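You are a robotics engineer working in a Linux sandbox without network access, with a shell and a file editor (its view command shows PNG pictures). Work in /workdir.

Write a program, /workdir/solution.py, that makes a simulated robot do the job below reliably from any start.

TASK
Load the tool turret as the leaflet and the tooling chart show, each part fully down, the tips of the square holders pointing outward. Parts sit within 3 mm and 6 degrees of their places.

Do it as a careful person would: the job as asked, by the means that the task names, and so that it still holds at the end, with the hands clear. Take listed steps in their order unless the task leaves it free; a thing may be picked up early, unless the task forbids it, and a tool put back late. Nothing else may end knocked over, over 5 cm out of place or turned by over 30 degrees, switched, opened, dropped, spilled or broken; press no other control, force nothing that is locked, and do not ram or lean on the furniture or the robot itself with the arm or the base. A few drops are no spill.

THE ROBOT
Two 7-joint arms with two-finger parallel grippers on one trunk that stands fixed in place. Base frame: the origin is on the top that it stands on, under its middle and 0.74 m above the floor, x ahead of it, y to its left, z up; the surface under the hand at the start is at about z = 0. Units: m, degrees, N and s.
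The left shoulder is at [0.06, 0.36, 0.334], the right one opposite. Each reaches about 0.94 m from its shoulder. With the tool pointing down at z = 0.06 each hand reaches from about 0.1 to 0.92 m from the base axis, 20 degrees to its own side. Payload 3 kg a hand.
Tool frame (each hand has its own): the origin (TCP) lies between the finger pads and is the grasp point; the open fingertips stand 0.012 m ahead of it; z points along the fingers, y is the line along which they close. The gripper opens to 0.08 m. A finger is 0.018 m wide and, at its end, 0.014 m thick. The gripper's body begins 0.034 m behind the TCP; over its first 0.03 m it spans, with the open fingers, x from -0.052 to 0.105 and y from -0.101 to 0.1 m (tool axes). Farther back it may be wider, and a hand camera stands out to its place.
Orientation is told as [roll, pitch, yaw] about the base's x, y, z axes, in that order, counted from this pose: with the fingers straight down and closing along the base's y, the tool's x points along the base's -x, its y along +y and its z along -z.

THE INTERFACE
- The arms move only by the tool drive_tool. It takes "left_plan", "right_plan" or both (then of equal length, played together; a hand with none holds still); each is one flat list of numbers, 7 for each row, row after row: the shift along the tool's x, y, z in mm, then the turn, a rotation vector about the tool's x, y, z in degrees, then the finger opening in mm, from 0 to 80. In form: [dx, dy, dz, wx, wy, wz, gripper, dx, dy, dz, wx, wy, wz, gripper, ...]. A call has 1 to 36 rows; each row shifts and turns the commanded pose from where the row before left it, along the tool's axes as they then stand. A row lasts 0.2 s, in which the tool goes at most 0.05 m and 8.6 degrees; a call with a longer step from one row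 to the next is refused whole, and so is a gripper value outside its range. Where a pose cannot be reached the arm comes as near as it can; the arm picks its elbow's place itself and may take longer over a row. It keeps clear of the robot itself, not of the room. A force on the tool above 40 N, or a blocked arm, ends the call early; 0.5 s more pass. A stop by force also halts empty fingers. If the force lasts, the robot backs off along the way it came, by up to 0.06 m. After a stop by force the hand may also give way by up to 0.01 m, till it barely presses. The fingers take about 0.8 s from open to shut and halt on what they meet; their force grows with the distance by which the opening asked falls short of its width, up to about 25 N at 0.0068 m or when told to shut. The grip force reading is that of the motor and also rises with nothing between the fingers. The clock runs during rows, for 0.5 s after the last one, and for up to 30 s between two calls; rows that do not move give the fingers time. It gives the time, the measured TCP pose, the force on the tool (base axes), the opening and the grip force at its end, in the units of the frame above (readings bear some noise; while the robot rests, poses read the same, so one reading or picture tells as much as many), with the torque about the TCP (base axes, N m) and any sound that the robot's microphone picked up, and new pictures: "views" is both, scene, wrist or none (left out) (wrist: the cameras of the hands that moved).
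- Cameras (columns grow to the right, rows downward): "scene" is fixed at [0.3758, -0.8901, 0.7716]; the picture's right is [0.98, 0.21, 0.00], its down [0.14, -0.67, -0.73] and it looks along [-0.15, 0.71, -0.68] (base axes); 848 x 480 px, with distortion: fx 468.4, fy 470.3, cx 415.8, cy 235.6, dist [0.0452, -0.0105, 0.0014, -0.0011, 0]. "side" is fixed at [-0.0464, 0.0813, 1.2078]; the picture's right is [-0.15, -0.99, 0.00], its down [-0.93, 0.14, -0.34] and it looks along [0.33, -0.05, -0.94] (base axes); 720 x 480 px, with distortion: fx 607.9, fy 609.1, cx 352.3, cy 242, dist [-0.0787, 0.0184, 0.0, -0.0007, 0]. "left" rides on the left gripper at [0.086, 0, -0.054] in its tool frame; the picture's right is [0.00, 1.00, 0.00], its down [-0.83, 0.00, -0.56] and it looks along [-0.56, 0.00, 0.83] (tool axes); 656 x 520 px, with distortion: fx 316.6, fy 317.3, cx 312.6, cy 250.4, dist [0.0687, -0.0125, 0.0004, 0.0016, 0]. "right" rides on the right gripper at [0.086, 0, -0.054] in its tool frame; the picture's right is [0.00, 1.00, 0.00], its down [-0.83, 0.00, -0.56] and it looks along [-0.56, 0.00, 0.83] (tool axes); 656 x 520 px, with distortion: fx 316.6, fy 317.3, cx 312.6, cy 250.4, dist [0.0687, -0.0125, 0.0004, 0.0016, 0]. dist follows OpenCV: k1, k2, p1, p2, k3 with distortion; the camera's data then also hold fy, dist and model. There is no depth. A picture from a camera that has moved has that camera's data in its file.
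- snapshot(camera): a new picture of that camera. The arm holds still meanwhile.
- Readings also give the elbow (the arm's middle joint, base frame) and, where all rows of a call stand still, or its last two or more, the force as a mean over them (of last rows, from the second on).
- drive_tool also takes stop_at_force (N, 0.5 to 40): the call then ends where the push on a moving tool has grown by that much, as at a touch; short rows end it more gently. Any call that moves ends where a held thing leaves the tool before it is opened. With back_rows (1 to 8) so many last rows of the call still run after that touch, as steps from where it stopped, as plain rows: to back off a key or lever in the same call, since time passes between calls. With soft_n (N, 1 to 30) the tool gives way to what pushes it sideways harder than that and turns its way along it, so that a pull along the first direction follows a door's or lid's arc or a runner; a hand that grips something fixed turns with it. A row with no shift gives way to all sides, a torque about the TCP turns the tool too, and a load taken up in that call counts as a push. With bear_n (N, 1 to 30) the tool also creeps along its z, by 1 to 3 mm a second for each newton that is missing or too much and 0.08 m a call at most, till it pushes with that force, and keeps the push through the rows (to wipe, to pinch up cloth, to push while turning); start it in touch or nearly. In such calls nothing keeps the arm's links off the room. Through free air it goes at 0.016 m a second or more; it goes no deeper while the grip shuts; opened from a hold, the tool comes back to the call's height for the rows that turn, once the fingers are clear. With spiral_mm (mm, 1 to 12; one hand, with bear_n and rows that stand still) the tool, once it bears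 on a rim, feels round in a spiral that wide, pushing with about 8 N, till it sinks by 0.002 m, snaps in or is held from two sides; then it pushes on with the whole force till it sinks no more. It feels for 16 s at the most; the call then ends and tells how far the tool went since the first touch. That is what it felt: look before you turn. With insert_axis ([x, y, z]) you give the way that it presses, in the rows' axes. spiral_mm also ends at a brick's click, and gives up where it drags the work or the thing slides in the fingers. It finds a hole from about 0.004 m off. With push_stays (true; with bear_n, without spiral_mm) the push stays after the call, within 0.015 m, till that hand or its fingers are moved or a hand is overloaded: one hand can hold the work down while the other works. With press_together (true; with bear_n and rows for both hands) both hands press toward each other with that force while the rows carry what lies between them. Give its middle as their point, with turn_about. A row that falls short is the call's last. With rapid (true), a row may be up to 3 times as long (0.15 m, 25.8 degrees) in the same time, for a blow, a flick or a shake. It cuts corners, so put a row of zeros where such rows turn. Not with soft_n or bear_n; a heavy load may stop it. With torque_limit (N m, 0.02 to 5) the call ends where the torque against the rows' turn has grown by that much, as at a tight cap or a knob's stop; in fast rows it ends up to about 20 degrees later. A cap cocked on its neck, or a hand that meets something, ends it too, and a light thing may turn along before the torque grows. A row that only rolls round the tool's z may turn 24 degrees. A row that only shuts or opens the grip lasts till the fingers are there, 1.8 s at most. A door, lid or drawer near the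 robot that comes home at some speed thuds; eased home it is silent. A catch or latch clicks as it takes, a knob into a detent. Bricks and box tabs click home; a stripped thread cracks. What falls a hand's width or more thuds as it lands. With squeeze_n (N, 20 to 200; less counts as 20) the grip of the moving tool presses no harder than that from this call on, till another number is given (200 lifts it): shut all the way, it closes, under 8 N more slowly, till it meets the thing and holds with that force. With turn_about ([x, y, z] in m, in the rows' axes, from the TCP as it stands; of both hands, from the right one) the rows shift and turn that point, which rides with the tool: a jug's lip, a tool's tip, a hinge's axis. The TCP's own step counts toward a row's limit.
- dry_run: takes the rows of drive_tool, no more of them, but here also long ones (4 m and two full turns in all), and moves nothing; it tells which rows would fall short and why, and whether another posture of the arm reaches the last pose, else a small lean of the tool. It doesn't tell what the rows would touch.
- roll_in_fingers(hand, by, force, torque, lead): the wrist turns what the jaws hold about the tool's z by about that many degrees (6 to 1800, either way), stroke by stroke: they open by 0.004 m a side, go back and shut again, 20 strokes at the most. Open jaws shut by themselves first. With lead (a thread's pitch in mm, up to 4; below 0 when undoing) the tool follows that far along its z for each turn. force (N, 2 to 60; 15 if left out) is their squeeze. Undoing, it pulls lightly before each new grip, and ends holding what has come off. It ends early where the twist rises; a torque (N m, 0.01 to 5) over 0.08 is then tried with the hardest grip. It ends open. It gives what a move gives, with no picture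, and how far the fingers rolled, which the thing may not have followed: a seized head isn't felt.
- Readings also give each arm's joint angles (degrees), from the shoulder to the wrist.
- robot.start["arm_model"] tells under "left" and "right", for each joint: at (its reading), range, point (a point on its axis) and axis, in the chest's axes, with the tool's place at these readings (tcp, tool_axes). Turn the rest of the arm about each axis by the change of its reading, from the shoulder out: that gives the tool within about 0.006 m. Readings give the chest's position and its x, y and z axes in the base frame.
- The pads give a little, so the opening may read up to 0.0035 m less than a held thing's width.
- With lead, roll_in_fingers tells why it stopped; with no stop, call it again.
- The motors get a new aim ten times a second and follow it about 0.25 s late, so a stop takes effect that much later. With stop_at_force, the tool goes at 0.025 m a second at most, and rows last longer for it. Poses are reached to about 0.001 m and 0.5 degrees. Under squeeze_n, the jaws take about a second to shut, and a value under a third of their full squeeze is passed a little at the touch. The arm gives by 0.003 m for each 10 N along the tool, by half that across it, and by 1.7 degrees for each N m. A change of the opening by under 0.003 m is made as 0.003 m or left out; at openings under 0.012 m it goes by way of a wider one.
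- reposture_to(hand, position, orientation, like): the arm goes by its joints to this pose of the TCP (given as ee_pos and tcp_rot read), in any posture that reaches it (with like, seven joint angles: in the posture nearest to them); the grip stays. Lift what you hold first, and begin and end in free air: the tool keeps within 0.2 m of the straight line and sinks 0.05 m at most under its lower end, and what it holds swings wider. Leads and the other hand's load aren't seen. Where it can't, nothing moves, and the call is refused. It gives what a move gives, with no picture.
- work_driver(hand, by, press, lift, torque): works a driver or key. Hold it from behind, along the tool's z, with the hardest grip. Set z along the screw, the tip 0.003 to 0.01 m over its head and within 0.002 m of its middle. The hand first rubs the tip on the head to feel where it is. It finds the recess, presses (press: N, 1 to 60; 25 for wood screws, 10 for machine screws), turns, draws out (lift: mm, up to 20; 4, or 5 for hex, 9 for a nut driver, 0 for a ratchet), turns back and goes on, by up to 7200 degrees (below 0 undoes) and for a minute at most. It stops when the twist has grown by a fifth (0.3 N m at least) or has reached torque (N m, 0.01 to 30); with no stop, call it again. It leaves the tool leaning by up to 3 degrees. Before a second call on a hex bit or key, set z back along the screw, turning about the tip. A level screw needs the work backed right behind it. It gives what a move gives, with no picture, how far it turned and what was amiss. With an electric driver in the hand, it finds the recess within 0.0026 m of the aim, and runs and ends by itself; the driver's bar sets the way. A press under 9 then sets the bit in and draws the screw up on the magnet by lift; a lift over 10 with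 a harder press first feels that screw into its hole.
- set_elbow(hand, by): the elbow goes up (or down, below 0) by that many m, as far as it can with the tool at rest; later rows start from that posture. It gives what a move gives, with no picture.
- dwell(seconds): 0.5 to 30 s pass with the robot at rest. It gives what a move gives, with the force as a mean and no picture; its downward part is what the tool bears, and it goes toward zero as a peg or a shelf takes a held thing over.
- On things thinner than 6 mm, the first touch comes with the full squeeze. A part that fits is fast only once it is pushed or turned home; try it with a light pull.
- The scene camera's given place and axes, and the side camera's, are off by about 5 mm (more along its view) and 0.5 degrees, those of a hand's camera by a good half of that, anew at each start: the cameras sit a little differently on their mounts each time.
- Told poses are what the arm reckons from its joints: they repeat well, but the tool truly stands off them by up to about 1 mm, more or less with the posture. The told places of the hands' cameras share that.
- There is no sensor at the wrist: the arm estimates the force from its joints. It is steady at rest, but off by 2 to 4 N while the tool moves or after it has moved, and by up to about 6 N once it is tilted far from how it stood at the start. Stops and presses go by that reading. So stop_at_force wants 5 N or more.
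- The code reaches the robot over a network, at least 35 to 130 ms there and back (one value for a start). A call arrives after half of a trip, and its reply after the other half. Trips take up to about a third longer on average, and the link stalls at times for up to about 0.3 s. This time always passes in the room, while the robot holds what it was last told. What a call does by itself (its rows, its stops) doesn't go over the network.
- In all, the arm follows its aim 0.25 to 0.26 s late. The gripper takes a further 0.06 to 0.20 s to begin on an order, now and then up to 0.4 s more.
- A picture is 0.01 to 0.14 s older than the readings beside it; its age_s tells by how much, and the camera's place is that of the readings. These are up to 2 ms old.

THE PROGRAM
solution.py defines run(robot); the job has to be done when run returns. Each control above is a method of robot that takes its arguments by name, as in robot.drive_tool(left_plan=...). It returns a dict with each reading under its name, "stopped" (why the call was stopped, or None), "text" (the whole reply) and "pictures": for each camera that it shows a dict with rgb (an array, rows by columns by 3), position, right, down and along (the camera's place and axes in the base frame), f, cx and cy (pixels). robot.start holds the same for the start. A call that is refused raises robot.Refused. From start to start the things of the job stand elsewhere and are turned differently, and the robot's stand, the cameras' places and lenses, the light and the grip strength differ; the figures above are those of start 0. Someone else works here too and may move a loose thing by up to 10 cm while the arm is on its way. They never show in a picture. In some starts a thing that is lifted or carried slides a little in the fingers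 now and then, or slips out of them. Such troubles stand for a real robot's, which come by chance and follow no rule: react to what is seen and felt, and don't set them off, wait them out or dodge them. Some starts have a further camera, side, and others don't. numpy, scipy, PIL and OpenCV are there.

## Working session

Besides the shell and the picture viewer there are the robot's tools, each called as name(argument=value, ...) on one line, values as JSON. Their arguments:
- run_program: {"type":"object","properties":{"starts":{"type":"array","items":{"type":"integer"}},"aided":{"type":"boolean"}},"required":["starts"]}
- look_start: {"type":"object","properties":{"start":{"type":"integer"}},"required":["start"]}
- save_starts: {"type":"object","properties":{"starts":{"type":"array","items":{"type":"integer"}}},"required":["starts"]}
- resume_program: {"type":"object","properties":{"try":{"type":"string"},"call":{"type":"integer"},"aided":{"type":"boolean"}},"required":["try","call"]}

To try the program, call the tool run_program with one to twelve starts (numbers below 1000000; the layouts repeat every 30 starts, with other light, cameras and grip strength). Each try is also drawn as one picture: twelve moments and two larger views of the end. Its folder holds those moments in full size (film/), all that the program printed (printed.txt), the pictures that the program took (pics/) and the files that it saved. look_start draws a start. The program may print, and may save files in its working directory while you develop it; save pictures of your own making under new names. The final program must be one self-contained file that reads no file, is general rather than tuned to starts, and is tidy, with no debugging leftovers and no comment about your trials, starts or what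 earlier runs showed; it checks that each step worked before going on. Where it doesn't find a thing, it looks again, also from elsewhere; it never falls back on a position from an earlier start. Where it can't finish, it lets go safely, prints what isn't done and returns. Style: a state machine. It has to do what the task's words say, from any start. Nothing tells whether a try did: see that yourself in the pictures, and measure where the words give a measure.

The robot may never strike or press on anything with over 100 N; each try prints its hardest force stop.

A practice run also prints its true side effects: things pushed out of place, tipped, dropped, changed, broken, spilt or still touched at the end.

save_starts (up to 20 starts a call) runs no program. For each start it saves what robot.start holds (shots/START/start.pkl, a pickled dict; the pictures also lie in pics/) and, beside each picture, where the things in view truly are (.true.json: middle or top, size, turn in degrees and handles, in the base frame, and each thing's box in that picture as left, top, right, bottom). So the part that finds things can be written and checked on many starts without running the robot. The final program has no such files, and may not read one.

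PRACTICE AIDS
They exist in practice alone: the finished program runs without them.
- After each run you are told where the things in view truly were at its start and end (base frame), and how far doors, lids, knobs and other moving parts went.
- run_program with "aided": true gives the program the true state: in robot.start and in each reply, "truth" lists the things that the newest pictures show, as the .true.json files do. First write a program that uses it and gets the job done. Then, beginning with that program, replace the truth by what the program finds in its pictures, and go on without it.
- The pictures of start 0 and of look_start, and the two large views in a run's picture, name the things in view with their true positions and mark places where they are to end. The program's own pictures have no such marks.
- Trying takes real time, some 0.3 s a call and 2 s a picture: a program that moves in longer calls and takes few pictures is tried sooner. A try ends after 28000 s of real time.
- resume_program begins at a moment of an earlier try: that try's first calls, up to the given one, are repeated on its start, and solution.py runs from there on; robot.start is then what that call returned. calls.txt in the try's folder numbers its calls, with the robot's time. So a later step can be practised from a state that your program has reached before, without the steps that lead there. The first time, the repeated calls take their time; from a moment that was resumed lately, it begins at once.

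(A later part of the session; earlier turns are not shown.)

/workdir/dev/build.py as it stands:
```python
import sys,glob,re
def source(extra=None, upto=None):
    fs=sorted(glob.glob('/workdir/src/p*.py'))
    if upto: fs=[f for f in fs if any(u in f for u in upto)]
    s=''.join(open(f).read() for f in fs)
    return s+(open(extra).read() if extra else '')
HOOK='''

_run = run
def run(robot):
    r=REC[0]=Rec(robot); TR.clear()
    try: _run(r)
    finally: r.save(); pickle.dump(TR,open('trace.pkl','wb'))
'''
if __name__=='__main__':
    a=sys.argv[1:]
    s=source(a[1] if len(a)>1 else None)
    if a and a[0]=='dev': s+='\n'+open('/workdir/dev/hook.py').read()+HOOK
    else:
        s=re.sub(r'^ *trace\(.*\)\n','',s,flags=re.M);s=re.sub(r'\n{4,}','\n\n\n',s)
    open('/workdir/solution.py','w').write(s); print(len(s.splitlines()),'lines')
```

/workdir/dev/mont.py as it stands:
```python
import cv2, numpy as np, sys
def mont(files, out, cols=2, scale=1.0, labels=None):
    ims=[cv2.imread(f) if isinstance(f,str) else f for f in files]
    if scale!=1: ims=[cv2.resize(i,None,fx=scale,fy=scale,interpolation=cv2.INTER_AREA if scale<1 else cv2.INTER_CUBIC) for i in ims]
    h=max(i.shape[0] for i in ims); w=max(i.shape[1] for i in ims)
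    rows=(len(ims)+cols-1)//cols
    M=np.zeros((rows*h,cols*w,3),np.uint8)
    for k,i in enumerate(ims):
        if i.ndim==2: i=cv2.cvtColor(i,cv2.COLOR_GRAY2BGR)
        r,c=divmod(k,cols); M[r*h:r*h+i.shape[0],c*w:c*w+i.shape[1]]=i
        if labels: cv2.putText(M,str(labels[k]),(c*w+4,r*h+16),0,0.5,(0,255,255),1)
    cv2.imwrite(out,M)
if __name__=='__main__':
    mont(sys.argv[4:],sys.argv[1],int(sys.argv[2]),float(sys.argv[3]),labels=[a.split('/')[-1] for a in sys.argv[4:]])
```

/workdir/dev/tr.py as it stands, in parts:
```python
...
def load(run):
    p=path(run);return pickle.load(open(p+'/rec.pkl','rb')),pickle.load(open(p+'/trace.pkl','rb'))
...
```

run_program(starts=[123,143,124,146,142,128], aided=true)

```text
start 123: the program ran to its end; ended at 874 s after 533 calls; force stops 0; side effects: none; picture: runs/022_start123/film.png
truly, at the start (base frame, m): round tool holder middle [0.111, 0.163, 0.034], turned 104.0 degrees; round tool holder middle [0.163, 0.063, 0.034], turned -106.0 degrees; round tool holder middle [0.13, -0.452, 0.034], turned 92.0 degrees; round tool holder middle [0.457, -0.545, 0.034], turned 59.0 degrees; square tool holder middle [0.542, 0.189, 0.033], turned -134.0 degrees; square tool holder middle [0.174, -0.168, 0.033], turned 155.0 degrees; blanking stopper middle [0.206, 0.072, 0.022], turned -26.0 degrees; blanking stopper middle [0.421, -0.413, 0.022], turned 102.0 degrees; reducing sleeve middle [0.454, 0.198, 0.019], turned -85.0 degrees; reducing sleeve middle [0.407, -0.252, 0.019], turned 110.0 degrees; twist drill middle [0.368, 0.321, 0.062], turned -94.0 degrees; reamer middle [0.334, -0.51, 0.049], turned -90.0 degrees; boring bar middle [0.423, 0.317, 0.05], turned -94.0 degrees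; stock stop middle [0.166, -0.27, 0.014], turned -48.0 degrees; tooling chart middle [0.628, -0.552, 0.133], turned -78.0 degrees; leaflet middle [0.622, -0.08, 0.133], turned -93.0 degrees
truly, at the end (base frame, m): round tool holder middle [0.279, -0.161, 0.058], turned 177.0 degrees; round tool holder middle [0.4, -0.161, 0.058], turned 176.0 degrees; round tool holder middle [0.34, -0.014, 0.058], turned -91.0 degrees; round tool holder middle [0.426, -0.1, 0.058], turned -84.0 degrees; square tool holder middle [0.242, -0.1, 0.057], turned 180.0 degrees; square tool holder middle [0.409, -0.031, 0.057], turned 45.0 degrees; blanking stopper middle [0.279, -0.039, 0.058], turned -154.0 degrees; blanking stopper middle [0.34, -0.186, 0.058], turned -156.0 degrees; reducing sleeve middle [0.279, -0.16, 0.085], turned -146.0 degrees; reducing sleeve middle [0.426, -0.101, 0.085], turned -173.0 degrees; twist drill middle [0.28, -0.16, 0.122], turned -62.0 degrees; reamer middle [0.426, -0.101, 0.109], turned -43.0 degrees; boring bar middle [0.4, -0.161, 0.11], turned -45.0 degrees; stock stop middle [0.34, -0.014, 0.098], turned 144.0 degrees
lower: the red stopper stops 5 mm short
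The turret is loaded.

start 143: the program ran to its end; ended at 1393 s after 811 calls; force stops 0; side effects: none; picture: runs/022_start143/film.png
truly, at the start (base frame, m): round tool holder middle [0.366, 0.172, 0.034], turned -17.0 degrees; round tool holder middle [0.276, 0.528, 0.034], turned 49.0 degrees; round tool holder middle [0.159, -0.107, 0.034], turned -14.0 degrees; round tool holder middle [0.003, -0.185, 0.034], turned -180.0 degrees; square tool holder middle [0.087, 0.083, 0.033], turned -145.0 degrees; square tool holder middle [0.391, -0.282, 0.033], turned -76.0 degrees; blanking stopper middle [0.293, 0.193, 0.023], turned -161.0 degrees; blanking stopper middle [0.154, -0.468, 0.022], turned -160.0 degrees; reducing sleeve middle [0.19, 0.497, 0.019], turned 2.0 degrees; reducing sleeve middle [0.22, -0.135, 0.019], turned 160.0 degrees; twist drill middle [0.326, 0.42, 0.062], turned -89.0 degrees; reamer middle [0.269, -0.389, 0.049], turned -93.0 degrees; boring bar middle [0.381, 0.421, 0.05], turned -89.0 degrees; stock stop middle [0.323, -0.488, 0.034], turned -164.0 degrees; leaflet middle [0.53, 0.047, 0.133], turned -86.0 degrees; tool stand middle [0.326, 0.42, 0.016], turned -89.0 degrees
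truly, at the end (base frame, m): round tool holder middle [0.229, -0.061, 0.058], turned -77.0 degrees; round tool holder middle [0.35, -0.061, 0.058], turned -152.0 degrees; round tool holder middle [0.159, -0.107, 0.034], turned -14.0 degrees; round tool holder middle [0.003, -0.185, 0.034], turned -180.0 degrees; square tool holder middle [0.359, 0.069, 0.057], turned 45.0 degrees; square tool holder middle [0.192, 0.0, 0.057], turned 180.0 degrees; blanking stopper middle [0.29, -0.086, 0.059], turned 96.0 degrees; blanking stopper middle [0.229, 0.061, 0.058], turned -63.0 degrees; reducing sleeve middle [0.19, 0.497, 0.019], turned 2.0 degrees; reducing sleeve middle [0.541, 0.421, 0.019], turned -56.0 degrees; twist drill middle [0.326, 0.42, 0.062], turned -89.0 degrees; reamer middle [0.269, -0.389, 0.049], turned -93.0 degrees; boring bar middle [0.381, 0.421, 0.05], turned -89.0 degrees; stock stop middle [0.323, -0.488, 0.034], turned -164.0 degrees
carry: the right arm was stopped (stopped (right hand): the held thing left the tool; the commanded pose is now the measured one)
lower: the red stopper stops 8 mm short
align: the right hand was stopped on its way
align: the right hand was stopped on its way
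align: the right hand was stopped on its way
align: the right hand was stopped on its way
align: the right hand was stopped on its way
carry: the left arm was stopped (stopped (left hand): the held thing left the tool; the commanded pose is now the measured one)
carry: the left arm was stopped (stopped (left hand): the held thing left the tool; the commanded pose is now the measured one)
grip: the fingers did not close on the red stopper
approach: a red stopper is not where it was
grip: the fingers did not close on the red stopper
lower: the red stopper stops 4 mm short
Not done: round holder in station 5, round holder in station 7, sleeve in station 2, sleeve in station 5, stock stop in station 7, boring bar in station 4, reamer in station 5, twist drill in station 2

start 124: the program ran to its end; ended at 686 s after 406 calls; force stops 0; side effects: none; picture: runs/022_start124/film.png
truly, at the start (base frame, m): round tool holder middle [0.194, 0.14, 0.034], turned -76.0 degrees; round tool holder middle [0.556, 0.282, 0.034], turned -115.0 degrees; round tool holder middle [0.12, -0.217, 0.034], turned 74.0 degrees; round tool holder middle [0.205, -0.066, 0.034], turned -19.0 degrees; square tool holder middle [0.242, 0.47, 0.033], turned -67.0 degrees; square tool holder middle [0.13, -0.073, 0.033], turned 173.0 degrees; blanking stopper middle [0.438, 0.391, 0.022], turned 75.0 degrees; blanking stopper middle [0.288, -0.492, 0.022], turned 87.0 degrees; reducing sleeve middle [0.213, 0.382, 0.02], turned -18.0 degrees; reducing sleeve middle [0.388, -0.483, 0.019], turned 135.0 degrees; twist drill middle [0.307, 0.39, 0.062], turned -90.0 degrees; reamer middle [0.325, -0.398, 0.049], turned -89.0 degrees; boring bar middle [0.362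, 0.39, 0.05], turned -90.0 degrees; stock stop middle [0.237, -0.129, 0.034], turned -174.0 degrees; leaflet middle [0.625, 0.003, 0.133], turned -91.0 degrees; tool stand middle [0.307, 0.39, 0.016], turned -90.0 degrees
truly, at the end (base frame, m): round tool holder middle [0.4, -0.061, 0.058], turned -39.0 degrees; round tool holder middle [0.279, -0.061, 0.058], turned 142.0 degrees; round tool holder middle [0.34, 0.086, 0.058], turned 9.0 degrees; round tool holder middle [0.426, 0.0, 0.058], turned -56.0 degrees; square tool holder middle [0.242, 0.0, 0.057], turned -180.0 degrees; square tool holder middle [0.41, 0.07, 0.057], turned 45.0 degrees; blanking stopper middle [0.34, -0.086, 0.058], turned 26.0 degrees; blanking stopper middle [0.279, 0.061, 0.058], turned -107.0 degrees; reducing sleeve middle [0.426, -0.001, 0.085], turned -6.0 degrees; reducing sleeve middle [0.279, -0.06, 0.085], turned -166.0 degrees; twist drill middle [0.279, -0.06, 0.122], turned 14.0 degrees; reamer middle [0.426, 0.0, 0.109], turned -103.0 degrees; boring bar middle [0.4, -0.061, 0.11], turned -89.0 degrees; stock stop middle [0.34, 0.086, 0.098], turned -96.0 degrees
The turret is loaded.

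start 146: the program ran to its end; ended at 1089 s after 616 calls; force stops 0; side effects: none; picture: runs/022_start146/film.png
truly, at the start (base frame, m): round tool holder middle [0.179, 0.259, 0.034], turned -172.0 degrees; round tool holder middle [0.092, 0.074, 0.034], turned -60.0 degrees; round tool holder middle [0.214, -0.305, 0.034], turned 176.0 degrees; round tool holder middle [0.382, -0.384, 0.034], turned 147.0 degrees; square tool holder middle [0.08, -0.124, 0.033], turned 75.0 degrees; square tool holder middle [0.463, -0.4, 0.033], turned 0.0 degrees; blanking stopper middle [0.171, -0.087, 0.022], turned 160.0 degrees; blanking stopper middle [0.469, -0.53, 0.022], turned -49.0 degrees; reducing sleeve middle [0.127, 0.186, 0.019], turned -155.0 degrees; reducing sleeve middle [0.194, -0.251, 0.019], turned -103.0 degrees; twist drill middle [0.39, 0.232, 0.062], turned -112.0 degrees; reamer middle [0.344, -0.602, 0.049], turned -95.0 degrees; boring bar middle [0.441, 0.212, 0.05], turned -112.0 degrees; stock stop middle [0.158, -0.572, 0.034], turned -11.0 degrees; leaflet middle [0.575, -0.094, 0.133], turned -89.0 degrees; holder stand middle [0.295, -0.475, 0.019], turned -90.0 degrees
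truly, at the end (base frame, m): round tool holder middle [0.426, -0.2, 0.058], turned -175.0 degrees; round tool holder middle [0.28, -0.261, 0.058], turned -121.0 degrees; round tool holder middle [0.34, -0.114, 0.058], turned -67.0 degrees; round tool holder middle [0.401, -0.261, 0.058], turned 130.0 degrees; square tool holder middle [0.242, -0.2, 0.057], turned 180.0 degrees; square tool holder middle [0.409, -0.131, 0.057], turned 45.0 degrees; blanking stopper middle [0.34, -0.285, 0.058], turned -100.0 degrees; blanking stopper middle [0.279, -0.139, 0.058], turned 71.0 degrees; reducing sleeve middle [0.28, -0.26, 0.085], turned -142.0 degrees; reducing sleeve middle [0.426, -0.2, 0.085], turned -78.0 degrees; twist drill middle [0.28, -0.26, 0.122], turned -47.0 degrees; reamer middle [0.425, -0.201, 0.109], turned -29.0 degrees; boring bar middle [0.402, -0.261, 0.11], turned 25.0 degrees; stock stop middle [0.34, -0.114, 0.098], turned 101.0 degrees; tool stand middle [0.344, -0.602, 0.016], turned -95.0 degrees
approach: a round holder is not where it was
The turret is loaded.

start 142: the program ran to its end; ended at 395 s after 239 calls; force stops 0; side effects: none; picture: runs/022_start142/film.png
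truly, at the start (base frame, m): round tool holder middle [0.254, 0.038, 0.034], turned 67.0 degrees; round tool holder middle [0.438, 0.007, 0.034], turned -41.0 degrees; round tool holder middle [0.237, -0.21, 0.034], turned 120.0 degrees; round tool holder middle [0.126, -0.089, 0.034], turned -163.0 degrees; square tool holder middle [0.422, 0.111, 0.033], turned -48.0 degrees; square tool holder middle [0.449, -0.569, 0.033], turned 139.0 degrees; blanking stopper middle [0.174, 0.219, 0.022], turned -40.0 degrees; blanking stopper middle [0.364, -0.265, 0.016], turned 162.0 degrees; reducing sleeve middle [0.464, 0.378, 0.019], turned 171.0 degrees; reducing sleeve middle [0.316, -0.526, 0.02], turned 99.0 degrees; twist drill middle [0.338, 0.328, 0.062], turned -91.0 degrees; reamer middle [0.312, -0.488, 0.049], turned -91.0 degrees; boring bar middle [0.393, 0.327, 0.05], turned -91.0 degrees; stock stop middle [0.079, -0.471, 0.034], turned -79.0 degrees; leaflet middle [0.626, -0.081, 0.133], turned -83.0 degrees; tooling chart middle [0.64, -0.53, 0.133], turned -97.0 degrees
truly, at the end (base frame, m): round tool holder middle [0.254, 0.038, 0.034], turned 67.0 degrees; round tool holder middle [0.438, 0.115, 0.02], turned 139.0 degrees; round tool holder middle [0.237, -0.21, 0.034], turned 120.0 degrees; round tool holder middle [0.126, -0.089, 0.034], turned -163.0 degrees; square tool holder middle [0.242, -0.1, 0.057], turned -180.0 degrees; square tool holder middle [0.409, -0.031, 0.057], turned 45.0 degrees; blanking stopper middle [0.34, -0.186, 0.058], turned 124.0 degrees; blanking stopper middle [0.279, -0.039, 0.058], turned 140.0 degrees; reducing sleeve middle [0.464, 0.378, 0.019], turned 171.0 degrees; reducing sleeve middle [0.316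, -0.526, 0.02], turned 99.0 degrees; twist drill middle [0.338, 0.328, 0.062], turned -91.0 degrees; reamer middle [0.312, -0.488, 0.049], turned -91.0 degrees; boring bar middle [0.393, 0.327, 0.05], turned -91.0 degrees; stock stop middle [0.079, -0.471, 0.034], turned -79.0 degrees
grip: a square holder is not where it was
approach: a square holder is not where it was
carry: there is no place for the round holder
carry: there is no place for the round holder
carry: there is no place for the round holder
carry: there is no place for the round holder
carry: there is no place for the round holder
carry: there is no place for the round holder
carry: there is no place for the round holder
carry: there is no place for the round holder
carry: there is no place for the round holder
carry: there is no place for the round holder
carry: there is no place for the round holder
carry: there is no place for the round holder
carry: there is no place for the round holder
carry: there is no place for the round holder
carry: there is no place for the round holder
carry: there is no place for the round holder
carry: there is no place for the round holder
carry: there is no place for the round holder
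carry: there is no place for the round holder
carry: there is no place for the round holder
carry: there is no place for the round holder
carry: there is no place for the round holder
carry: there is no place for the round holder
carry: there is no place for the round holder
carry: there is no place for the round holder
carry: there is no place for the round holder
carry: there is no place for the round holder
carry: there is no place for the round holder
Not done: round holder in station 2, round holder in station 4, round holder in station 5, round holder in station 7, sleeve in station 2, sleeve in station 5, stock stop in station 7, boring bar in station 4, reamer in station 5, twist drill in station 2

start 128: the program ran to its end; ended at 613 s after 385 calls; force stops 0; side effects: none; picture: runs/022_start128/film.png
truly, at the start (base frame, m): round tool holder middle [0.113, 0.144, 0.034], turned -175.0 degrees; round tool holder middle [0.194, -0.088, 0.034], turned 104.0 degrees; round tool holder middle [0.409, -0.174, 0.034], turned -77.0 degrees; round tool holder middle [0.175, -0.181, 0.034], turned 35.0 degrees; square tool holder middle [0.433, 0.139, 0.033], turned 162.0 degrees; square tool holder middle [0.26, -0.129, 0.033], turned -69.0 degrees; blanking stopper middle [0.207, 0.144, 0.022], turned 36.0 degrees; blanking stopper middle [0.315, -0.473, 0.022], turned -159.0 degrees; reducing sleeve middle [0.492, 0.418, 0.019], turned 31.0 degrees; reducing sleeve middle [0.482, -0.328, 0.019], turned -50.0 degrees; twist drill middle [0.356, 0.418, 0.062], turned -94.0 degrees; reamer middle [0.344, -0.403, 0.049], turned -92.0 degrees; boring bar middle [0.411, 0.415, 0.05], turned -94.0 degrees; stock stop middle [0.472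, -0.511, 0.034], turned -140.0 degrees; leaflet middle [0.628, 0.028, 0.133], turned -98.0 degrees; holder stand middle [0.295, 0.275, 0.019], turned -90.0 degrees
truly, at the end (base frame, m): round tool holder middle [0.401, -0.061, 0.058], turned 145.0 degrees; round tool holder middle [0.34, 0.086, 0.058], turned 130.0 degrees; round tool holder middle [0.279, -0.061, 0.058], turned -122.0 degrees; round tool holder middle [0.426, 0.0, 0.058], turned 137.0 degrees; square tool holder middle [0.242, 0.0, 0.057], turned 180.0 degrees; square tool holder middle [0.41, 0.069, 0.057], turned 45.0 degrees; blanking stopper middle [0.279, 0.061, 0.058], turned 39.0 degrees; blanking stopper middle [0.34, -0.086, 0.058], turned -22.0 degrees; reducing sleeve middle [0.425, 0.001, 0.085], turned -48.0 degrees; reducing sleeve middle [0.279, -0.061, 0.085], turned -8.0 degrees; twist drill middle [0.279, -0.061, 0.122], turned -135.0 degrees; reamer middle [0.425, 0.001, 0.109], turned -123.0 degrees; boring bar middle [0.401, -0.061, 0.11], turned -107.0 degrees; stock stop middle [0.34, 0.086, 0.098], turned -60.0 degrees
The turret is loaded.
```

```bash
cd /workdir/dev; export OMP_NUM_THREADS=1 OPENBLAS_NUM_THREADS=1; python tr.py 022_start142 60 215 | cut -c1-220 | head -70
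```

```text
63 grip 0.04 0.04
65 measure [0.2  0.6  0.58] d [ 0.   0.1 -0.1] rot 0.0 err[ 0.  -0.9  0.2] tilt 0.4/0
67 measure [0.41 0.74 0.61] d [ 0.  -0.1 -0. ] rot 0.0 err[-1.1 -0.7 -0.7] tilt 0.1/0
70 measure [0.39 0.82 0.61] d [-0.1  0.3  0.1] rot 0.0 err[-0.5 -0.9 -0.8] tilt 0.1/0
72 lower short -0.6 [-2.2  1.2 -3.3] 
75 == PLAN square holder [ 449. -569.   33.] tilt 0 right lean 0 cost 1.4 job 6 q [ -31    7    2  146    0   27 -168]
84 confirm square holder [-0.89  0.07  0.05] moved [-4.1  0.7 -0. ] err[-53.3 -49.1  12.5] tilt 0.0/90
84 confirm square holder [-0.89  0.07  0.05] moved [-4.1  0.7 -0. ] err[-53.3 -49.1  12.5] tilt 0.0/90
84 !! TROUBLE a square holder is not where it was
85 --REVIEW cpu 62 real 277
94 confirm square holder [-0.84  0.07  0.04] moved [-5.1  4.1 -0. ] err[-53.4 -44.9  12.5] tilt 0.0/90
94 == PLAN square holder [449.   6.  73.] tilt 0 right lean 0 cost 1.2 job 6 q [ 22  12  22 132  -7  38  51]
98 confirm square holder [-0.61  0.26  0.07] moved [-0.5  0.8  0. ] err[206.8 106.2  15.5] tilt 0.0/0
98 !! TROUBLE a square holder is not where it was
99 --REVIEW cpu 64 real 298
108 confirm square holder [-0.53  0.39  0.16] moved [-1.6  0.3  0. ] err[205.8 107.2  15.5] tilt 0.0/0
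108 == PLAN red stopper [173. 219.  22.] tilt 0 right lean 15 cost 3.3 job 3 q [  65   23   13  129   -8   13 -184]
119 flange 0.47 err[ 0.8 -0.3  0. ] tilt 0.0/0
120 grip 0.02 0.019
122 measure [0.88 0.93 0.69] d [ 0.7  0.1 -0.1] rot 0.0 err[ 0.5 -0.6 -0.1] tilt 0.2/0
122 flange 0.11 err[ 0.5 -0.6 -0.1] tilt 0.2/0
127 measure [0.89 0.94 0.62] d [ 0.7 -0.8 -0.4] rot 0.0 err[-0.5  0.3 -1.4] tilt 0.1/1
130 measure [0.9  0.95 0.71] d [-0.1 -0.  -0.1] rot 0.0 err[-0.6 -0.2 -1. ] tilt 0.1/1
132 lower short -1.0 [1.1 3.4 1.5] 
135 == PLAN red stopper [ 364. -266.   16.] tilt 70 right lean 28 cost 5.7 job 8 q [-14  -2  19 160  40  42  61]
141 flange 0.60 err[ 0.7 -0.4  0.5] tilt 70.0/70
142 grip 0.02 0.0185
144 measure [0.95 0.95 0.79] d [-0.3  0.3 -0.1] rot 0.0 err[ 0.4 -1.  -0.9] tilt 69.8/72
144 flange 0.46 err[ 0.4 -1.  -0.9] tilt 69.8/72
153 measure [0.31 0.91 0.62] d [-0.2  0.  -0. ] rot 0.0 err[-0.4 -1.   0.7] tilt 0.2/2
156 measure [0.46 0.92 0.69] d [0.1 0.  0.2] rot 0.0 err[ 0.1 -2.2  0.5] tilt 0.4/2
159 lower short 0.4 [-0.6 -3.6  7. ] 
162 == PLAN square holder [ 498. -516.   20.] tilt 90 right lean 45 cost 8.3 job 6 q [-18   9 -11 148  99  37  35]
168 == PLAN square holder [ 500. -520.   20.] tilt 90 right lean 45 cost 8.0 job 6 q [-22   9  -8 147  98  37  35]
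175 grip 0.04 0.04
177 measure [0.91 0.97 0.74] d [ 1.  -0.8  0. ] rot 0.0 err[ 1.5 -0.9 -0.4] tilt 89.7/90
183 measure [0.28 0.96 0.82] d [0.5 0.5 0.9] rot 0.0 err[-1.2  0.2 -0.2] tilt 0.2/0
186 measure [0.23 0.96 0.81] d [ 0.  -0.  -0.3] rot 0.0 err[-0.5  0.2  0. ] tilt 0.2/0
188 lower short -0.1 [-1.1 -0.7 -1.6] 
191 == PLAN round holder [437.   6.  34.] tilt 0 left lean 15 cost 2.2 job 2 q [  14   16   26  133   14   36 -109]
203 grip 0.039 0.0385
205 measure [0.4  0.92 0.39] d [-0.   0.1 -0.1] rot 0.0 err[-17.7 -16.2  -3.1] tilt 0.1/53
205 measure [0.43 0.97 0.85] d [17.1 15.6  3.9] rot 53.2 err[-0.7 -0.6  0.9] tilt 53.2/53
205 !! TROUBLE there is no place for the round holder
207 measure [0.42 0.97 0.88] d [ 0.3 -0.4  0. ] rot 0.0 err[-0.3 -0.8  0.5] tilt 53.2/53
207 !! TROUBLE there is no place for the round holder
208 measure [0.42 0.97 0.87] d [-0.  0. -0.] rot 0.0 err[-0.3 -0.7  0.5] tilt 53.2/53
208 !! TROUBLE there is no place for the round holder
209 measure [0.47 0.97 0.88] d [ 0. -0. -0.] rot 0.0 err[-0.3 -0.7  0.5] tilt 53.2/53
209 !! TROUBLE there is no place for the round holder
210 measure [0.44 0.97 0.89] d [-0.   0.1 -0. ] rot 0.0 err[-0.4 -0.7  0.4] tilt 53.2/53
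210 !! TROUBLE there is no place for the round holder
211 measure [0.44 0.97 0.88] d [ 0.  -0.1  0. ] rot 0.0 err[-0.3 -0.7  0.5] tilt 53.2/53
211 !! TROUBLE there is no place for the round holder
212 measure [0.44 0.97 0.88] d [-0.   0.1 -0. ] rot 0.0 err[-0.4 -0.7  0.4] tilt 53.2/53
212 !! TROUBLE there is no place for the round holder
213 measure [0.43 0.97 0.88] d [ 0.  -0.1  0. ] rot 0.0 err[-0.3 -0.7  0.5] tilt 53.2/53
213 !! TROUBLE there is no place for the round holder
214 measure [0.44 0.97 0.88] d [-0.   0.1 -0. ] rot 0.0 err[-0.4 -0.7  0.4] tilt 53.2/53
214 !! TROUBLE there is no place for the round holder
215 measure [0.44 0.97 0.89] d [ 0.  -0.1  0. ] rot 0.0 err[-0.3 -0.7  0.5] tilt 53.2/53
215 !! TROUBLE there is no place for the round holder
calls 240 cpu 108 real 547
```

```bash
cd /workdir/dev; export OMP_NUM_THREADS=1 OPENBLAS_NUM_THREADS=1; python - <<'E'
import tr,numpy as np
L,T=tr.load('022_start142')
for i in range(196,209):
    n,kw,r=L[i][:3]
    if isinstance(r,str): print(i,n,r[:100]);continue
    print(i,n,r.get('left_ee_pos'),r.get('left_tcp_rot'),r.get('left_force'),r.get('left_width'),r.get('left_finger_force'),r.get('stopped'),r.get('clock'),[ (t['centre'],t['tilt']) for t in r.get('truth') or [] if 'round' in t['name'] and abs(t['centre'][0]-0.44)<0.06 and abs(t['centre'][1])<0.06])
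print([i for i in range(191,209) if L[i][0]=='snapshot'])
E
python lk.py 022_start142 199 202 205 -f
```

```text
196 reposture_to [0.4373, 0.0073, 0.1979] [0.2, -14.9, -136.8] [-0.1, 2.1, -0.4] 0.056 0.0 None 355.6 [([0.438, 0.007, 0.034], 0)]
197 reposture_to [0.4381, 0.0065, 0.1379] [0.1, -14.9, -136.8] [0.7, 1.4, 0.6] 0.056 0.0 None 356.6 [([0.438, 0.007, 0.034], 0)]
198 snapshot None None None None None None None [([0.438, 0.007, 0.034], 0)]
199 drive_tool [0.4376, 0.0068, 0.1379] [-0.2, -15.0, -135.0] [1.2, 2.0, 0.2] 0.056 0.1 None 357.6 [([0.438, 0.007, 0.034], 0)]
200 drive_tool [0.4376, 0.0068, 0.063] [-0.2, -15.1, -134.5] [-0.2, 1.3, 0.2] 0.056 0.0 None 361.4 [([0.438, 0.007, 0.034], 0)]
201 snapshot None None None None None None None [([0.438, 0.007, 0.034], 0)]
202 drive_tool [0.4372, 0.0063, 0.0632] [0.1, -14.9, -137.7] [0.7, 0.5, 0.5] 0.056 0.0 None 362.5 [([0.438, 0.007, 0.034], 0)]
203 drive_tool [0.4371, 0.0062, 0.0632] [0.1, -14.9, -137.7] [0.9, 0.5, 0.7] 0.0385 22.4 None 363.7 [([0.438, 0.007, 0.034], 0)]
204 drive_tool [0.4358, 0.0063, 0.1389] [0.1, -15.0, -137.6] [2.5, 2.0, -3.6] 0.0385 21.8 None 365.3 [([0.453, 0.022, 0.113], 53)]
205 snapshot None None None None None None None [([0.453, 0.022, 0.113], 53)]
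206 drive_tool [0.4358, 0.0065, 0.1845] [0.1, -15.0, -137.6] [0.9, 1.2, -4.9] 0.0385 21.9 None 367.4 [([0.453, 0.022, 0.159], 53)]
207 snapshot None None None None None None None [([0.453, 0.022, 0.159], 53)]
208 snapshot None None None None None None None [([0.453, 0.022, 0.159], 53)]
[191, 198, 201, 205, 207, 208]Traceback (most recent call last):
  File "/workdir/dev/lk.py", line 44, in <module>
    v,sc,arm=r.look(i);th=sc.things+([Thing(arm.load.kind,v.tool@arm.load.pose)] if arm.load else [])
             ~~~~~~^^^
  File "/workdir/dev/lk.py", line 17, in look
    _,_,_,v,scn=s.snaps[i];j=i
                ~~~~~~~^^^
KeyError: 199
```

View /workdir/view/a.png

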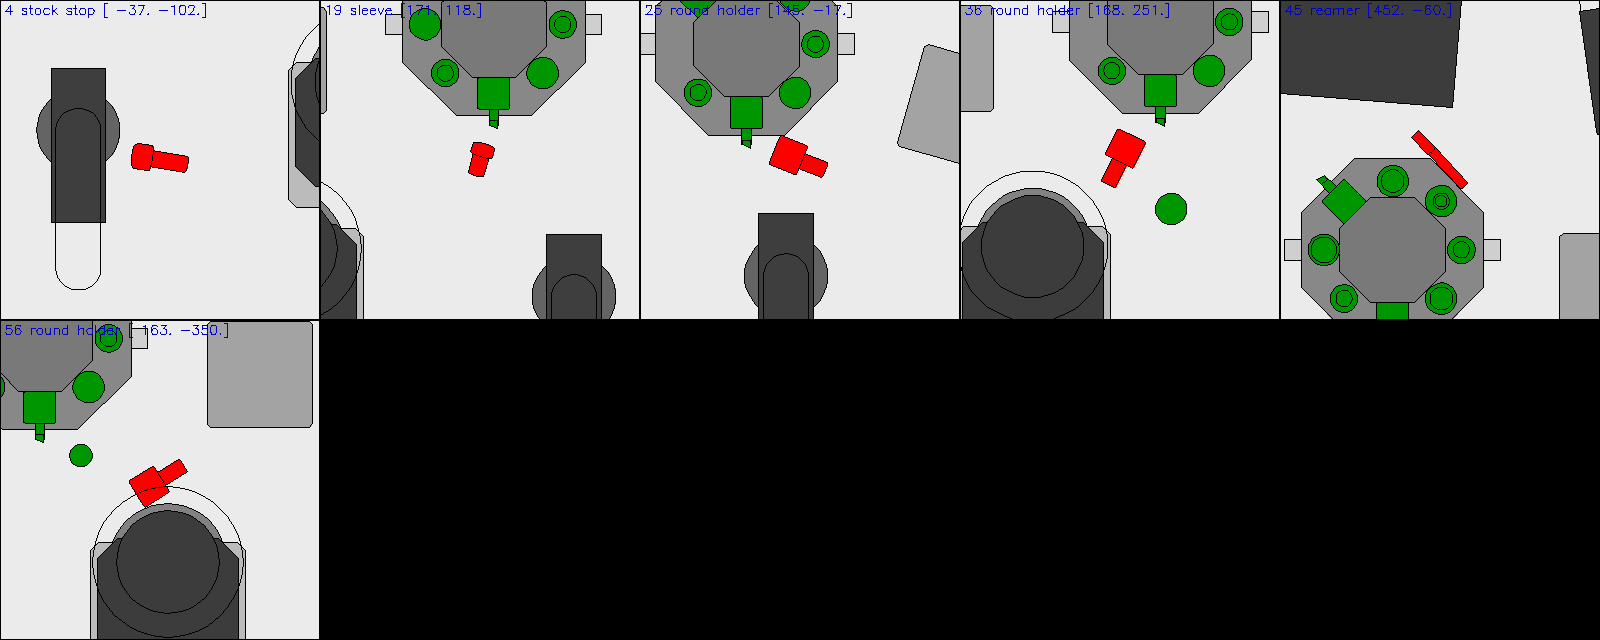

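```bash
cd /workdir/dev; export OMP_NUM_THREADS=1 OPENBLAS_NUM_THREADS=1; python tr.py 022_start143 45 420 | cut -c1-200 | head -150
```

```text
55 --REVIEW cpu 63 real 231
64 == PLAN square holder [ 391. -283.   33.] tilt 0 left lean 0 cost 2.3 job 1 q [ 50  43  16  87 -14  52  -5]
74 confirm square holder [0.31 0.55 0.52] moved [-0.2 -0.2 -0. ] err[-0.6 -0.3 -0.5] tilt 0.0/0
75 grip 0.04 0.04
77 measure [0.43 0.57 0.5 ] d [ 0.5 -0.3  0.5] rot 0.0 err[-0.6 -0.   0.1] tilt 0.4/0
79 measure [0.23 0.7  0.51] d [ 0.2  1.2 -0.2] rot 0.0 err[-0.1 -0.4  0. ] tilt 0.2/0
82 measure [0.21 0.7  0.54] d [ 0.1 -0.2 -0.1] rot 0.0 err[-0.7 -0.1 -0. ] tilt 0.4/1
85 lower short 0.0 [-2.2 -1.7 -3.9] 
88 == PLAN square holder [86. 83. 33.] tilt 0 right lean 0 cost 4.0 job 6 q [ -2  50  84 141 -67  57 -85]
101 grip 0.04 0.0398
103 measure [0.28 0.82 0.62] d [ 0.1  0.2 -0.1] rot 0.0 err[-0.5  0.   0.3] tilt 0.2/0
114 measure [0.19 0.76 0.6 ] d [-0.2 -0.1 -0.3] rot 0.0 err[-0.1  0.  -1.3] tilt 0.2/0
117 measure [0.08 0.7  0.63] d [-0.4  0.2 -0.1] rot 0.0 err[-0.4  0.7 -0.9] tilt 0.4/0
119 lower short -0.8 [0.2 0.2 5.7] 
122 == PLAN red stopper [293. 192.  23.] tilt 19 right lean 19 cost 4.5 job 3 q [ 51  36  19  98 -15  67  -9]
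128 flange -0.73 err[-0.1 -1.  -0.1] tilt 18.7/159
129 == PLAN red stopper [ 153. -469.   22.] tilt 0 right lean 45 cost 6.5 job 8 q [ 61  77 -84 165  57 104 -53]
138 flange 1.01 err[-0.5 -0.5  0. ] tilt 0.0/0
139 grip 0.02 0.0189
141 measure [0.93 0.95 0.79] d [ 0.2 -1.   0.1] rot 0.0 err[-0.9  0.   0.5] tilt 0.1/0
141 flange 1.09 err[-0.9  0.   0.5] tilt 0.1/0
144 STOP stopped (right hand): the held thing left the tool; the commanded pose is now the measured
144 !! TROUBLE the right arm was stopped (stopped (right hand): the held thing left the tool; the commanded pose is now the measured one)
145 --REVIEW cpu 90 real 405
182 confirm round holder [-0.38  0.37  0.11] moved [-5.3 -0.6  0. ] err[-40.5 -11.  -14.5] tilt 90.0/0
182 == PLAN red stopper [293. 193.  23.] tilt 161 left lean 26 cost 9.1 job None q [ 68 -11 -24 167 -43  44 -25]
190 flange 0.17 err[-0.3 -0.2 -0.1] tilt 161.3/159
191 grip 0.02 0.0186
193 measure [0.94 0.96 0.68] d [-0.   1.3 -0.6] rot 0.0 err[-0.   0.  -0.9] tilt 161.0/159
193 flange 0.29 err[-0.   0.  -0.9] tilt 161.0/159
200 measure [0.19 0.87 0.71] d [0.2 0.2 0.1] rot 0.0 err[-0.3  0.5  0.3] tilt 100.0/98
203 measure [0.52 0.84 0.6 ] d [-0.3 -0.3  0. ] rot 0.0 err[-0.5 -0.3 -0.5] tilt 100.0/98
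205 lower short -1.1 [ 0.4 -0.7  2.4] 
208 confirm red stopper [0.79 0.86 0.29] moved [ 2.2 -3.6  0. ] err[-3.6  4.8  1.2] tilt 100.0/70
208 == PLAN red stopper [503. 517.  17.] tilt 100 left lean 40 cost 6.0 job 3 q [-27  14  -4 142  73  42  37]
214 confirm red stopper [0.63 0.78 0.27] moved [ 1.4 -0.5  0. ] err[-3.3  3.3  1.2] tilt 100.0/70
217 confirm red stopper [0.75 0.83 0.29] moved [ 1.8 -1.4  0. ] err[-1.3  2.1  1.2] tilt 100.0/70
217 flange 2.15 err[-1.3  2.1  1.2] tilt 100.0/70
219 grip 0.02 0.0189
221 measure [0.86 0.9  0.42] d [ 2.1 -2.6 -0.2] rot 0.0 err[ 0.8 -0.5  0.4] tilt 100.0/70
221 flange 0.59 err[ 0.8 -0.5  0.4] tilt 100.0/70
231 measure [0. 0. 0.] d [0. 0. 0.] rot 0.0 err[ 0.1 -0.5  0. ] tilt 0.3/30
231 measure [0. 0. 0.] d [-7.8 13.4 32.9] rot 90.0 err[-7.8 12.9 32.9] tilt 89.8/30
234 measure [0.26 0.76 0.48] d [-0.3  0.  -0.7] rot 0.0 err[-0.2 -0.1 -0.9] tilt 0.3/30
237 lower short 17.0 [-0.6 -3.8 -1.1] 
240 lower short 8.0 [-0.5 -2.4 -1.5] 
240 !! TROUBLE the red stopper stops 8 mm short
242 measure [0. 0. 0.] d [0. 0. 0.] rot 0.0 err[ 0.5 -4.2 -7.9] tilt 0.5/56
242 measure [0. 0. 0.] d [-7.8 13.7 33.9] rot 90.0 err[-7.2  9.5 26.1] tilt 90.3/56
244 measure [0. 0. 0.] d [0. 0. 0.] rot 0.0 err[ 0.8 -4.9 -7.6] tilt 0.3/56
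244 measure [0. 0. 0.] d [-8.1 13.9 33.8] rot 90.0 err[-7.2  9.1 26.2] tilt 89.8/56
247 measure [-0.33  0.42  0.2 ] d [ 1.2  0.8 -0.4] rot 0.0 err[ 2.3 -3.9 -7.9] tilt 0.2/56
247 measure [0. 0. 0.] d [-15.5  27.1  11.2] rot 46.9 err[-13.2  23.2   3.3] tilt 46.8/56
250 lower short 13.2 [ 0.  -4.5  0.1] 
252 lower short -2.4 [-0.6 -0.5  0.6] 
255 confirm red stopper [0.97 0.97 0.28] moved [-5.4  8.5  0. ] err[ -6.8   9.2 -11. ] tilt 0.0/85
255 --REVIEW cpu 125 real 619
266 confirm red stopper [0.7  0.81 0.29] moved [-2.8  0.1 -0. ] err[ -4.1   0.8 -11. ] tilt 0.0/85
266 == PLAN red stopper [  69. -487.   16.] tilt 70 right lean 42 cost 15.9 job None q [ 12  78 -81 167  61 101 -56]
272 --NUDGE cpu 135 real 657
277 --REVIEW cpu 135 real 665
286 == PLAN red stopper [ 112. -480.   16.] tilt 70 right lean 42 cost 15.9 job None q [ 65  78 -82 166  62 103 -52]
291 --NUDGE cpu 147 real 703
297 --REVIEW cpu 147 real 712
302 == PLAN red stopper [  61. -506.   16.] tilt 70 right lean 50 cost 9.8 job None q [-51  -2 -10 170 -26  61  -6]
309 flange -0.45 err[-0.2 -0.6 -0.5] tilt 70.0/112
310 == PLAN red stopper [  62. -507.   16.] tilt 110 right lean 50 cost 6.5 job None q [-51  -2 -10 170 -26  61  -6]
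316 flange 0.48 err[-1.2  0.1 -0.5] tilt 110.0/112
317 grip 0.02 0.0186
319 measure [0.92 0.94 0.89] d [-0.7 -0.1  0. ] rot 0.0 err[-0.5 -0.8  1. ] tilt 109.9/110
319 flange 0.41 err[-0.5 -0.8  1. ] tilt 109.9/110
321 measure [0.77 0.94 0.92] d [0.1 0.1 0.1] rot 0.0 err[ 0.1 -0.6 -0.2] tilt 69.8/70
324 measure [0.93 0.94 0.87] d [ 0.4 -0.   0.3] rot 0.0 err[ 0.1 -0.3 -0.1] tilt 69.9/70
326 lower short 0.2 [1.5 0.9 3.1] 
329 == PLAN red stopper [ 419. -521.   16.] tilt 70 right lean 25 cost 3.8 job 8 q [-19  14  -2 138 -10  53 -12]
335 flange 0.53 err[-0.  -0.8  0.5] tilt 70.0/70
336 grip 0.02 0.019
338 measure [0.3  0.63 0.21] d [0.8 0.8 0.3] rot 0.0 err[-7.   1.1 17.5] tilt 70.1/13
338 measure [0.51 0.72 0.38] d [ 3.2 -0.1 -3.9] rot 57.2 err[-3.9  1.  13.6] tilt 12.9/13
338 flange -0.84 err[-7.8  0.3 17.3] tilt 70.1/13
341 measure [0.27 0.6  0.3 ] d [ 1.4 -0.8  0. ] rot 0.0 err[ 2.2  0.9 18.1] tilt 89.9/33
341 measure [0.97 0.97 0.47] d [  0.   -1.6 -35.8] rot 54.9 err[  2.2  -0.7 -17.7] tilt 144.8/33
344 !! TROUBLE the right hand was stopped on its way
346 measure [0.33 0.64 0.29] d [ 0.2 -0.2  0. ] rot 0.0 err[ 2.  -1.3 17.4] tilt 90.3/39
346 measure [0.94 0.95 0.4 ] d [  0.   -0.2 -30.8] rot 43.6 err[  2.   -1.5 -13.4] tilt 133.9/39
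348 measure [0.34 0.64 0.28] d [-0.4 -0.5  0. ] rot 0.0 err[ 1.7 -1.7 17.6] tilt 90.2/40
348 measure [0.91 0.93 0.37] d [  0.    0.6 -26.3] rot 45.1 err[ 1.8 -1.1 -8.7] tilt 135.3/40
351 !! TROUBLE the right hand was stopped on its way
353 measure [0.42 0.69 0.24] d [-0.3  0.1 -0. ] rot 0.0 err[ 0.9 -3.1 14.9] tilt 90.0/46
353 measure [0.68 0.81 0.34] d [ 0.   2.6 -6.1] rot 56.5 err[ 0.9 -0.5  8.9] tilt 146.5/46
355 measure [0.4  0.67 0.24] d [-0.4 -0.9  0. ] rot 0.0 err[ 1.6 -4.1 15.4] tilt 89.9/46
355 measure [0.88 0.91 0.39] d [  0.    3.3 -19.7] rot 41.3 err[ 1.7 -0.8 -4.3] tilt 131.2/46
358 !! TROUBLE the right hand was stopped on its way
360 measure [0.38 0.66 0.25] d [ 0.  -1.1  0. ] rot 0.0 err[ 1.7 -4.4 15.6] tilt 90.2/46
360 measure [0.91 0.93 0.39] d [ -0.    3.4 -21.8] rot 40.5 err[ 1.7 -1.  -6.2] tilt 130.7/46
362 measure [0.44 0.69 0.26] d [-0.1  0.3 -0. ] rot 0.0 err[ 1.1 -2.4 15.6] tilt 90.0/47
362 measure [0.91 0.93 0.42] d [ -0.1   1.9 -20. ] rot 39.2 err[ 1.  -0.5 -4.4] tilt 129.2/47
366 !! TROUBLE the right hand was stopped on its way
368 measure [0.5  0.72 0.29] d [-0.4  0.7 -0. ] rot 0.0 err[ 1.1 -4.  11.8] tilt 89.8/59
368 measure [0.7  0.82 0.35] d [ 0.   4.4 -6.2] rot 44.6 err[1.1 0.4 5.5] tilt 134.4/59
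370 measure [0.54 0.74 0.33] d [ 0.2  0.2 -0. ] rot 0.0 err[ 1.5 -4.2 12.1] tilt 89.9/59
370 measure [0.92 0.94 0.42] d [  0.    3.2 -17. ] rot 30.6 err[ 1.6 -1.  -4.9] tilt 120.5/59
372 STOP stopped in row 3 (right hand): the held thing left the tool; the commanded pose is now the
372 !! TROUBLE the right hand was stopped on its way
373 --REVIEW cpu 170 real 883
380 == PLAN red stopper [ 392. -441.   16.] tilt 70 right lean 29 cost 9.1 job 8 q [-16   8  -2 145   5  55 -99]
386 flange 0.65 err[-0.8  0.   0.5] tilt 70.0/70
387 grip 0.02 0.0189
389 measure [0.92 0.95 0.84] d [-0.5 -0.1 -0.1] rot 0.0 err[-0.9  0.2  0.3] tilt 69.6/69
389 flange 1.10 err[-0.9  0.2  0.3] tilt 69.6/69
410 measure [0.9  0.92 0.89] d [ 0.  -0.4  0. ] rot 0.0 err[-0.5 -0.2  0.3] tilt 0.0/1
413 measure [0.92 0.94 0.91] d [ 0.2  0.2 -0. ] rot 0.0 err[-0.9  0.1 -0.5] tilt 0.1/1
416 lower short -0.3 [2.3 0.9 3.3] 
419 == PLAN round holder [365. 172.  34.] tilt 0 right lean 15 cost 2.3 job 2 q [ 37  32  29 107 -36  56 -46]
calls 812 cpu 299 real 1503
```

```bash
cd /workdir/dev; export OMP_NUM_THREADS=1 OPENBLAS_NUM_THREADS=1; python tr.py 022_start143 420 820 | cut -c1-180 | head -120
```

```text
427 grip 0.039 0.0387
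429 measure [0.78 0.92 0.64] d [-0.2  0.1  0.1] rot 0.0 err[-0.2 -0.8  0.5] tilt 0.1/0
433 measure [0.54 0.92 0.6 ] d [-0.3 -0.5 -0.4] rot 0.0 err[-1.3 -1.1  0. ] tilt 0.2/0
436 measure [0.61 0.96 0.64] d [0.6 0.1 0.2] rot 0.0 err[ 0.  -0.8  0.2] tilt 0.3/1
438 lower short -0.3 [ 1.4  3.3 -0.1] 
441 == PLAN round holder [276. 528.  34.] tilt 0 left lean 30 cost 2.6 job 4 q [-38  -6  -4 159   9  57   9]
450 grip 0.039 0.0387
452 measure [0.7  0.87 0.45] d [0.1 0.2 0.1] rot 0.0 err[ 0.5 -0.1 -0.4] tilt 0.2/0
453 STOP stopped (left hand): the held thing left the tool; the commanded pose is now the measured 
453 !! TROUBLE the left arm was stopped (stopped (left hand): the held thing left the tool; the commanded pose is now the measured one)
453 --REVIEW cpu 188 real 984
459 == PLAN round holder [460. 398.  20.] tilt 90 left lean 33 cost 5.4 job 4 q [-31  22  30 128 -18  67 -27]
466 grip 0.039 0.0386
468 measure [0.85 0.93 0.71] d [-0.   0.4 -0.2] rot 0.0 err[0.6 0.  0.6] tilt 90.1/90
469 STOP stopped (left hand): the held thing left the tool; the commanded pose is now the measured 
469 !! TROUBLE the left arm was stopped (stopped (left hand): the held thing left the tool; the commanded pose is now the measured one)
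470 --REVIEW cpu 195 real 1013
476 == PLAN round holder [447. 373.  34.] tilt 180 left lean 90 cost 9.9 job None q [-27  43   7 106  29 116  19]
484 grip 0.02 0.0194
486 measure [0.66 0.85 0.49] d [ 0.  -0.1  0. ] rot 0.0 err[1.4 0.7 0.2] tilt 180.0/180
492 measure [0.08 0.55 0.34] d [-0.2 -0.1 -0.2] rot 0.0 err[-4.   3.9 14.4] tilt 89.9/120
492 measure [0.94 0.96 0.57] d [  4.5  -1.4 -17. ] rot 25.2 err[ 0.5  2.5 -2.6] tilt 114.2/120
495 measure [0.07 0.54 0.33] d [0.2 0.1 0.2] rot 0.0 err[-3.7  3.8 15.4] tilt 90.1/121
495 measure [0.   0.   0.22] d [-12.2 -41.   45.1] rot 22.1 err[-15.9 -37.1  60.4] tilt 68.8/121
498 lower short 28.1 [ 0.2 -2.4 -5.3] 
501 confirm round holder [-0.62  0.36  0.04] moved [-4.3 -2.   0. ] err[-35.3  20.8  -0.5] tilt 90.0/90
501 --REVIEW cpu 203 real 1054
508 confirm round holder [-0.71  0.28  0.04] moved [1.8 1.8 0. ] err[-34.9  24.7  -0.5] tilt 90.0/90
508 == PLAN round holder [576. 381.  20.] tilt 90 left lean 45 cost 4.0 job 4 q [-25  29   9 118  41  62  36]
515 grip 0.039 0.0387
517 measure [0.89 0.96 0.66] d [ 0.2 -0.8 -0. ] rot 0.0 err[-0.1  0.4  0.9] tilt 90.1/90
527 measure [0.19 0.93 0.68] d [ 0.2  0.1 -0.7] rot 0.0 err[ 0.5 -1.  -0.5] tilt 0.2/0
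530 measure [0.21 0.94 0.74] d [0.1 0.  0.5] rot 0.0 err[ 0.7 -0.4 -0.4] tilt 0.3/0
532 lower short 0.2 [ 1.8 -1.  -0.7] 
535 == PLAN sleeve [ 219. -136.   19.] tilt 0 left lean 15 cost 2.4 job None q [  47   24   26  121  -17   53 -180]
542 grip 0.028 0.0274
544 measure [0.94 0.96 0.82] d [ 0.5 -0.  -0.2] rot 0.0 err[-0.5  0.9  0.7] tilt 0.3/0
552 measure [0.64 0.92 0.78] d [ 0.5 -0.2 -0.2] rot 0.0 err[-0.8 -1.1 -0.3] tilt 0.3/1
555 measure [0.89 0.91 0.77] d [ 0.1 -0.  -0.1] rot 0.0 err[-0.5 -1.1 -0.2] tilt 0.1/1
557 lower short 0.1 [-1.6 -2.   3.4] 
560 == PLAN None
560 --REVIEW cpu 213 real 1141
603 confirm twist drill [-0.41  0.3   0.32] moved [1.  0.8 0. ] err[-6.3 -9.8 -0. ] tilt 0.0/0
603 confirm red stopper [0.76 0.83 0.31] moved [0.1 2.1 0. ] err[ -1.3   2.8 -11. ] tilt 0.0/85
603 == PLAN None
603 --REVIEW cpu 217 real 1187
639 confirm twist drill [-0.31  0.36  0.22] moved [-0.3 -1.2  0. ] err[ -6.6 -11.   -0. ] tilt 0.0/0
639 confirm red stopper [0.69 0.8  0.32] moved [0.5 2.  0. ] err[ -0.9   2.8 -11. ] tilt 0.0/85
639 == PLAN None
639 --REVIEW cpu 222 real 1225
679 confirm red stopper [0.65 0.77 0.32] moved [-1.7  3.8  0. ] err[ -3.1   4.6 -11. ] tilt 0.0/85
679 == PLAN red stopper [291. -87.  73.] tilt 90 left lean 45 cost 4.8 job 3 q [  43   38   21   92   -4   96 -167]
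685 == PLAN red stopper [298. -95.  73.] tilt 90 left lean 45 cost 4.0 job 3 q [  45   40   20   89   -7   98 -170]
691 flange -3.07 err[ 5.9 -7.6  4. ] tilt 90.0/85
692 grip 0.02 0.0
693 !! TROUBLE the fingers did not close on the red stopper
694 --REVIEW cpu 240 real 1311
704 == PLAN red stopper [287. -86.  73.] tilt 90 left lean 47 cost 5.1 job 3 q [  46   39   19   91   -5   99 -149]
711 == PLAN red stopper [291. -87.  73.] tilt 90 left lean 47 cost 4.6 job 3 q [  42   40   23   90   -6   99 -146]
717 flange -1.10 err[ 4.4 -3.1  4. ] tilt 90.0/98
718 == PLAN red stopper [292. -87.  73.] tilt 90 left lean 21 cost 8.6 job 3 q [ 86   7 -19 142 -38  30  57]
722 confirm red stopper [0.53 0.73 0.26] moved [1.1 0.7 0. ] err[ 4.8 -3.3  4. ] tilt 90.0/98
722 !! TROUBLE a red stopper is not where it was
723 --REVIEW cpu 265 real 1377
733 == PLAN red stopper [289. -87.  73.] tilt 90 right lean 30 cost 9.0 job 3 q [ 75  -8 -12 157 -43  48 -41]
736 confirm round holder [-0.11  0.53  0.59] moved [ 0.1 -0.3  0. ] err[-0.1 -1.   0. ] tilt 0.0/0
739 flange -0.55 err[ 1.6 -1.6  4. ] tilt 90.0/98
740 == PLAN red stopper [290. -86.  73.] tilt 90 left lean 33 cost 5.2 job 3 q [  39   30   26  104  -12   82 -144]
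750 flange 3.46 err[ 1.8 -1.9  4. ] tilt 90.0/98
751 grip 0.02 0.0
752 !! TROUBLE the fingers did not close on the red stopper
753 --REVIEW cpu 279 real 1423
763 == PLAN red stopper [288. -87.  73.] tilt 90 left lean 21 cost 7.9 job 3 q [ 79   8 -10 138 -33  38  70]
770 == PLAN red stopper [284. -84.  73.] tilt 90 left lean 21 cost 7.5 job 3 q [ 74   7  -5 139 -34  39  72]
776 flange 1.52 err[-3.8  1.1  4. ] tilt 90.0/98
777 grip 0.02 0.0186
779 measure [0.18 0.86 0.56] d [-0.5  0.7 -2.1] rot 0.0 err[-3.1  1.3  2.2] tilt 90.2/98
779 flange 2.77 err[-3.1  1.3  2.2] tilt 90.2/98
785 measure [0.84 0.89 0.55] d [-0.1 -0.  -0. ] rot 0.0 err[ 0.5 -1.4  3.1] tilt 0.0/171
788 measure [0.84 0.9  0.58] d [-0.2 -0.2 -0. ] rot 0.0 err[ 0.4 -1.7  2.8] tilt 0.0/171
791 lower short 22.0 [ 0.5 -1.5  1.1] 
794 lower short 3.8 [-2.1 -0.2  0.9] 
794 !! TROUBLE the red stopper stops 4 mm short
796 measure [0.84 0.91 0.63] d [ 0.5 -0.6 -0.2] rot 0.0 err[ 0.1 -1.5  0.9] tilt 0.1/176
798 measure [0.86 0.9  0.65] d [0.  0.3 0.1] rot 0.0 err[ 0.5 -1.   2.2] tilt 0.1/176
801 measure [0.88 0.89 0.57] d [ 0.2 -0.4 -0.2] rot 0.0 err[-0.2 -1.2  0.7] tilt 0.1/176
804 lower short 2.4 [-1.2 -0.3  0.8] 
807 == PLAN None
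807 --LET_GO cpu 299 real 1500
calls 812 cpu 299 real 1503
```

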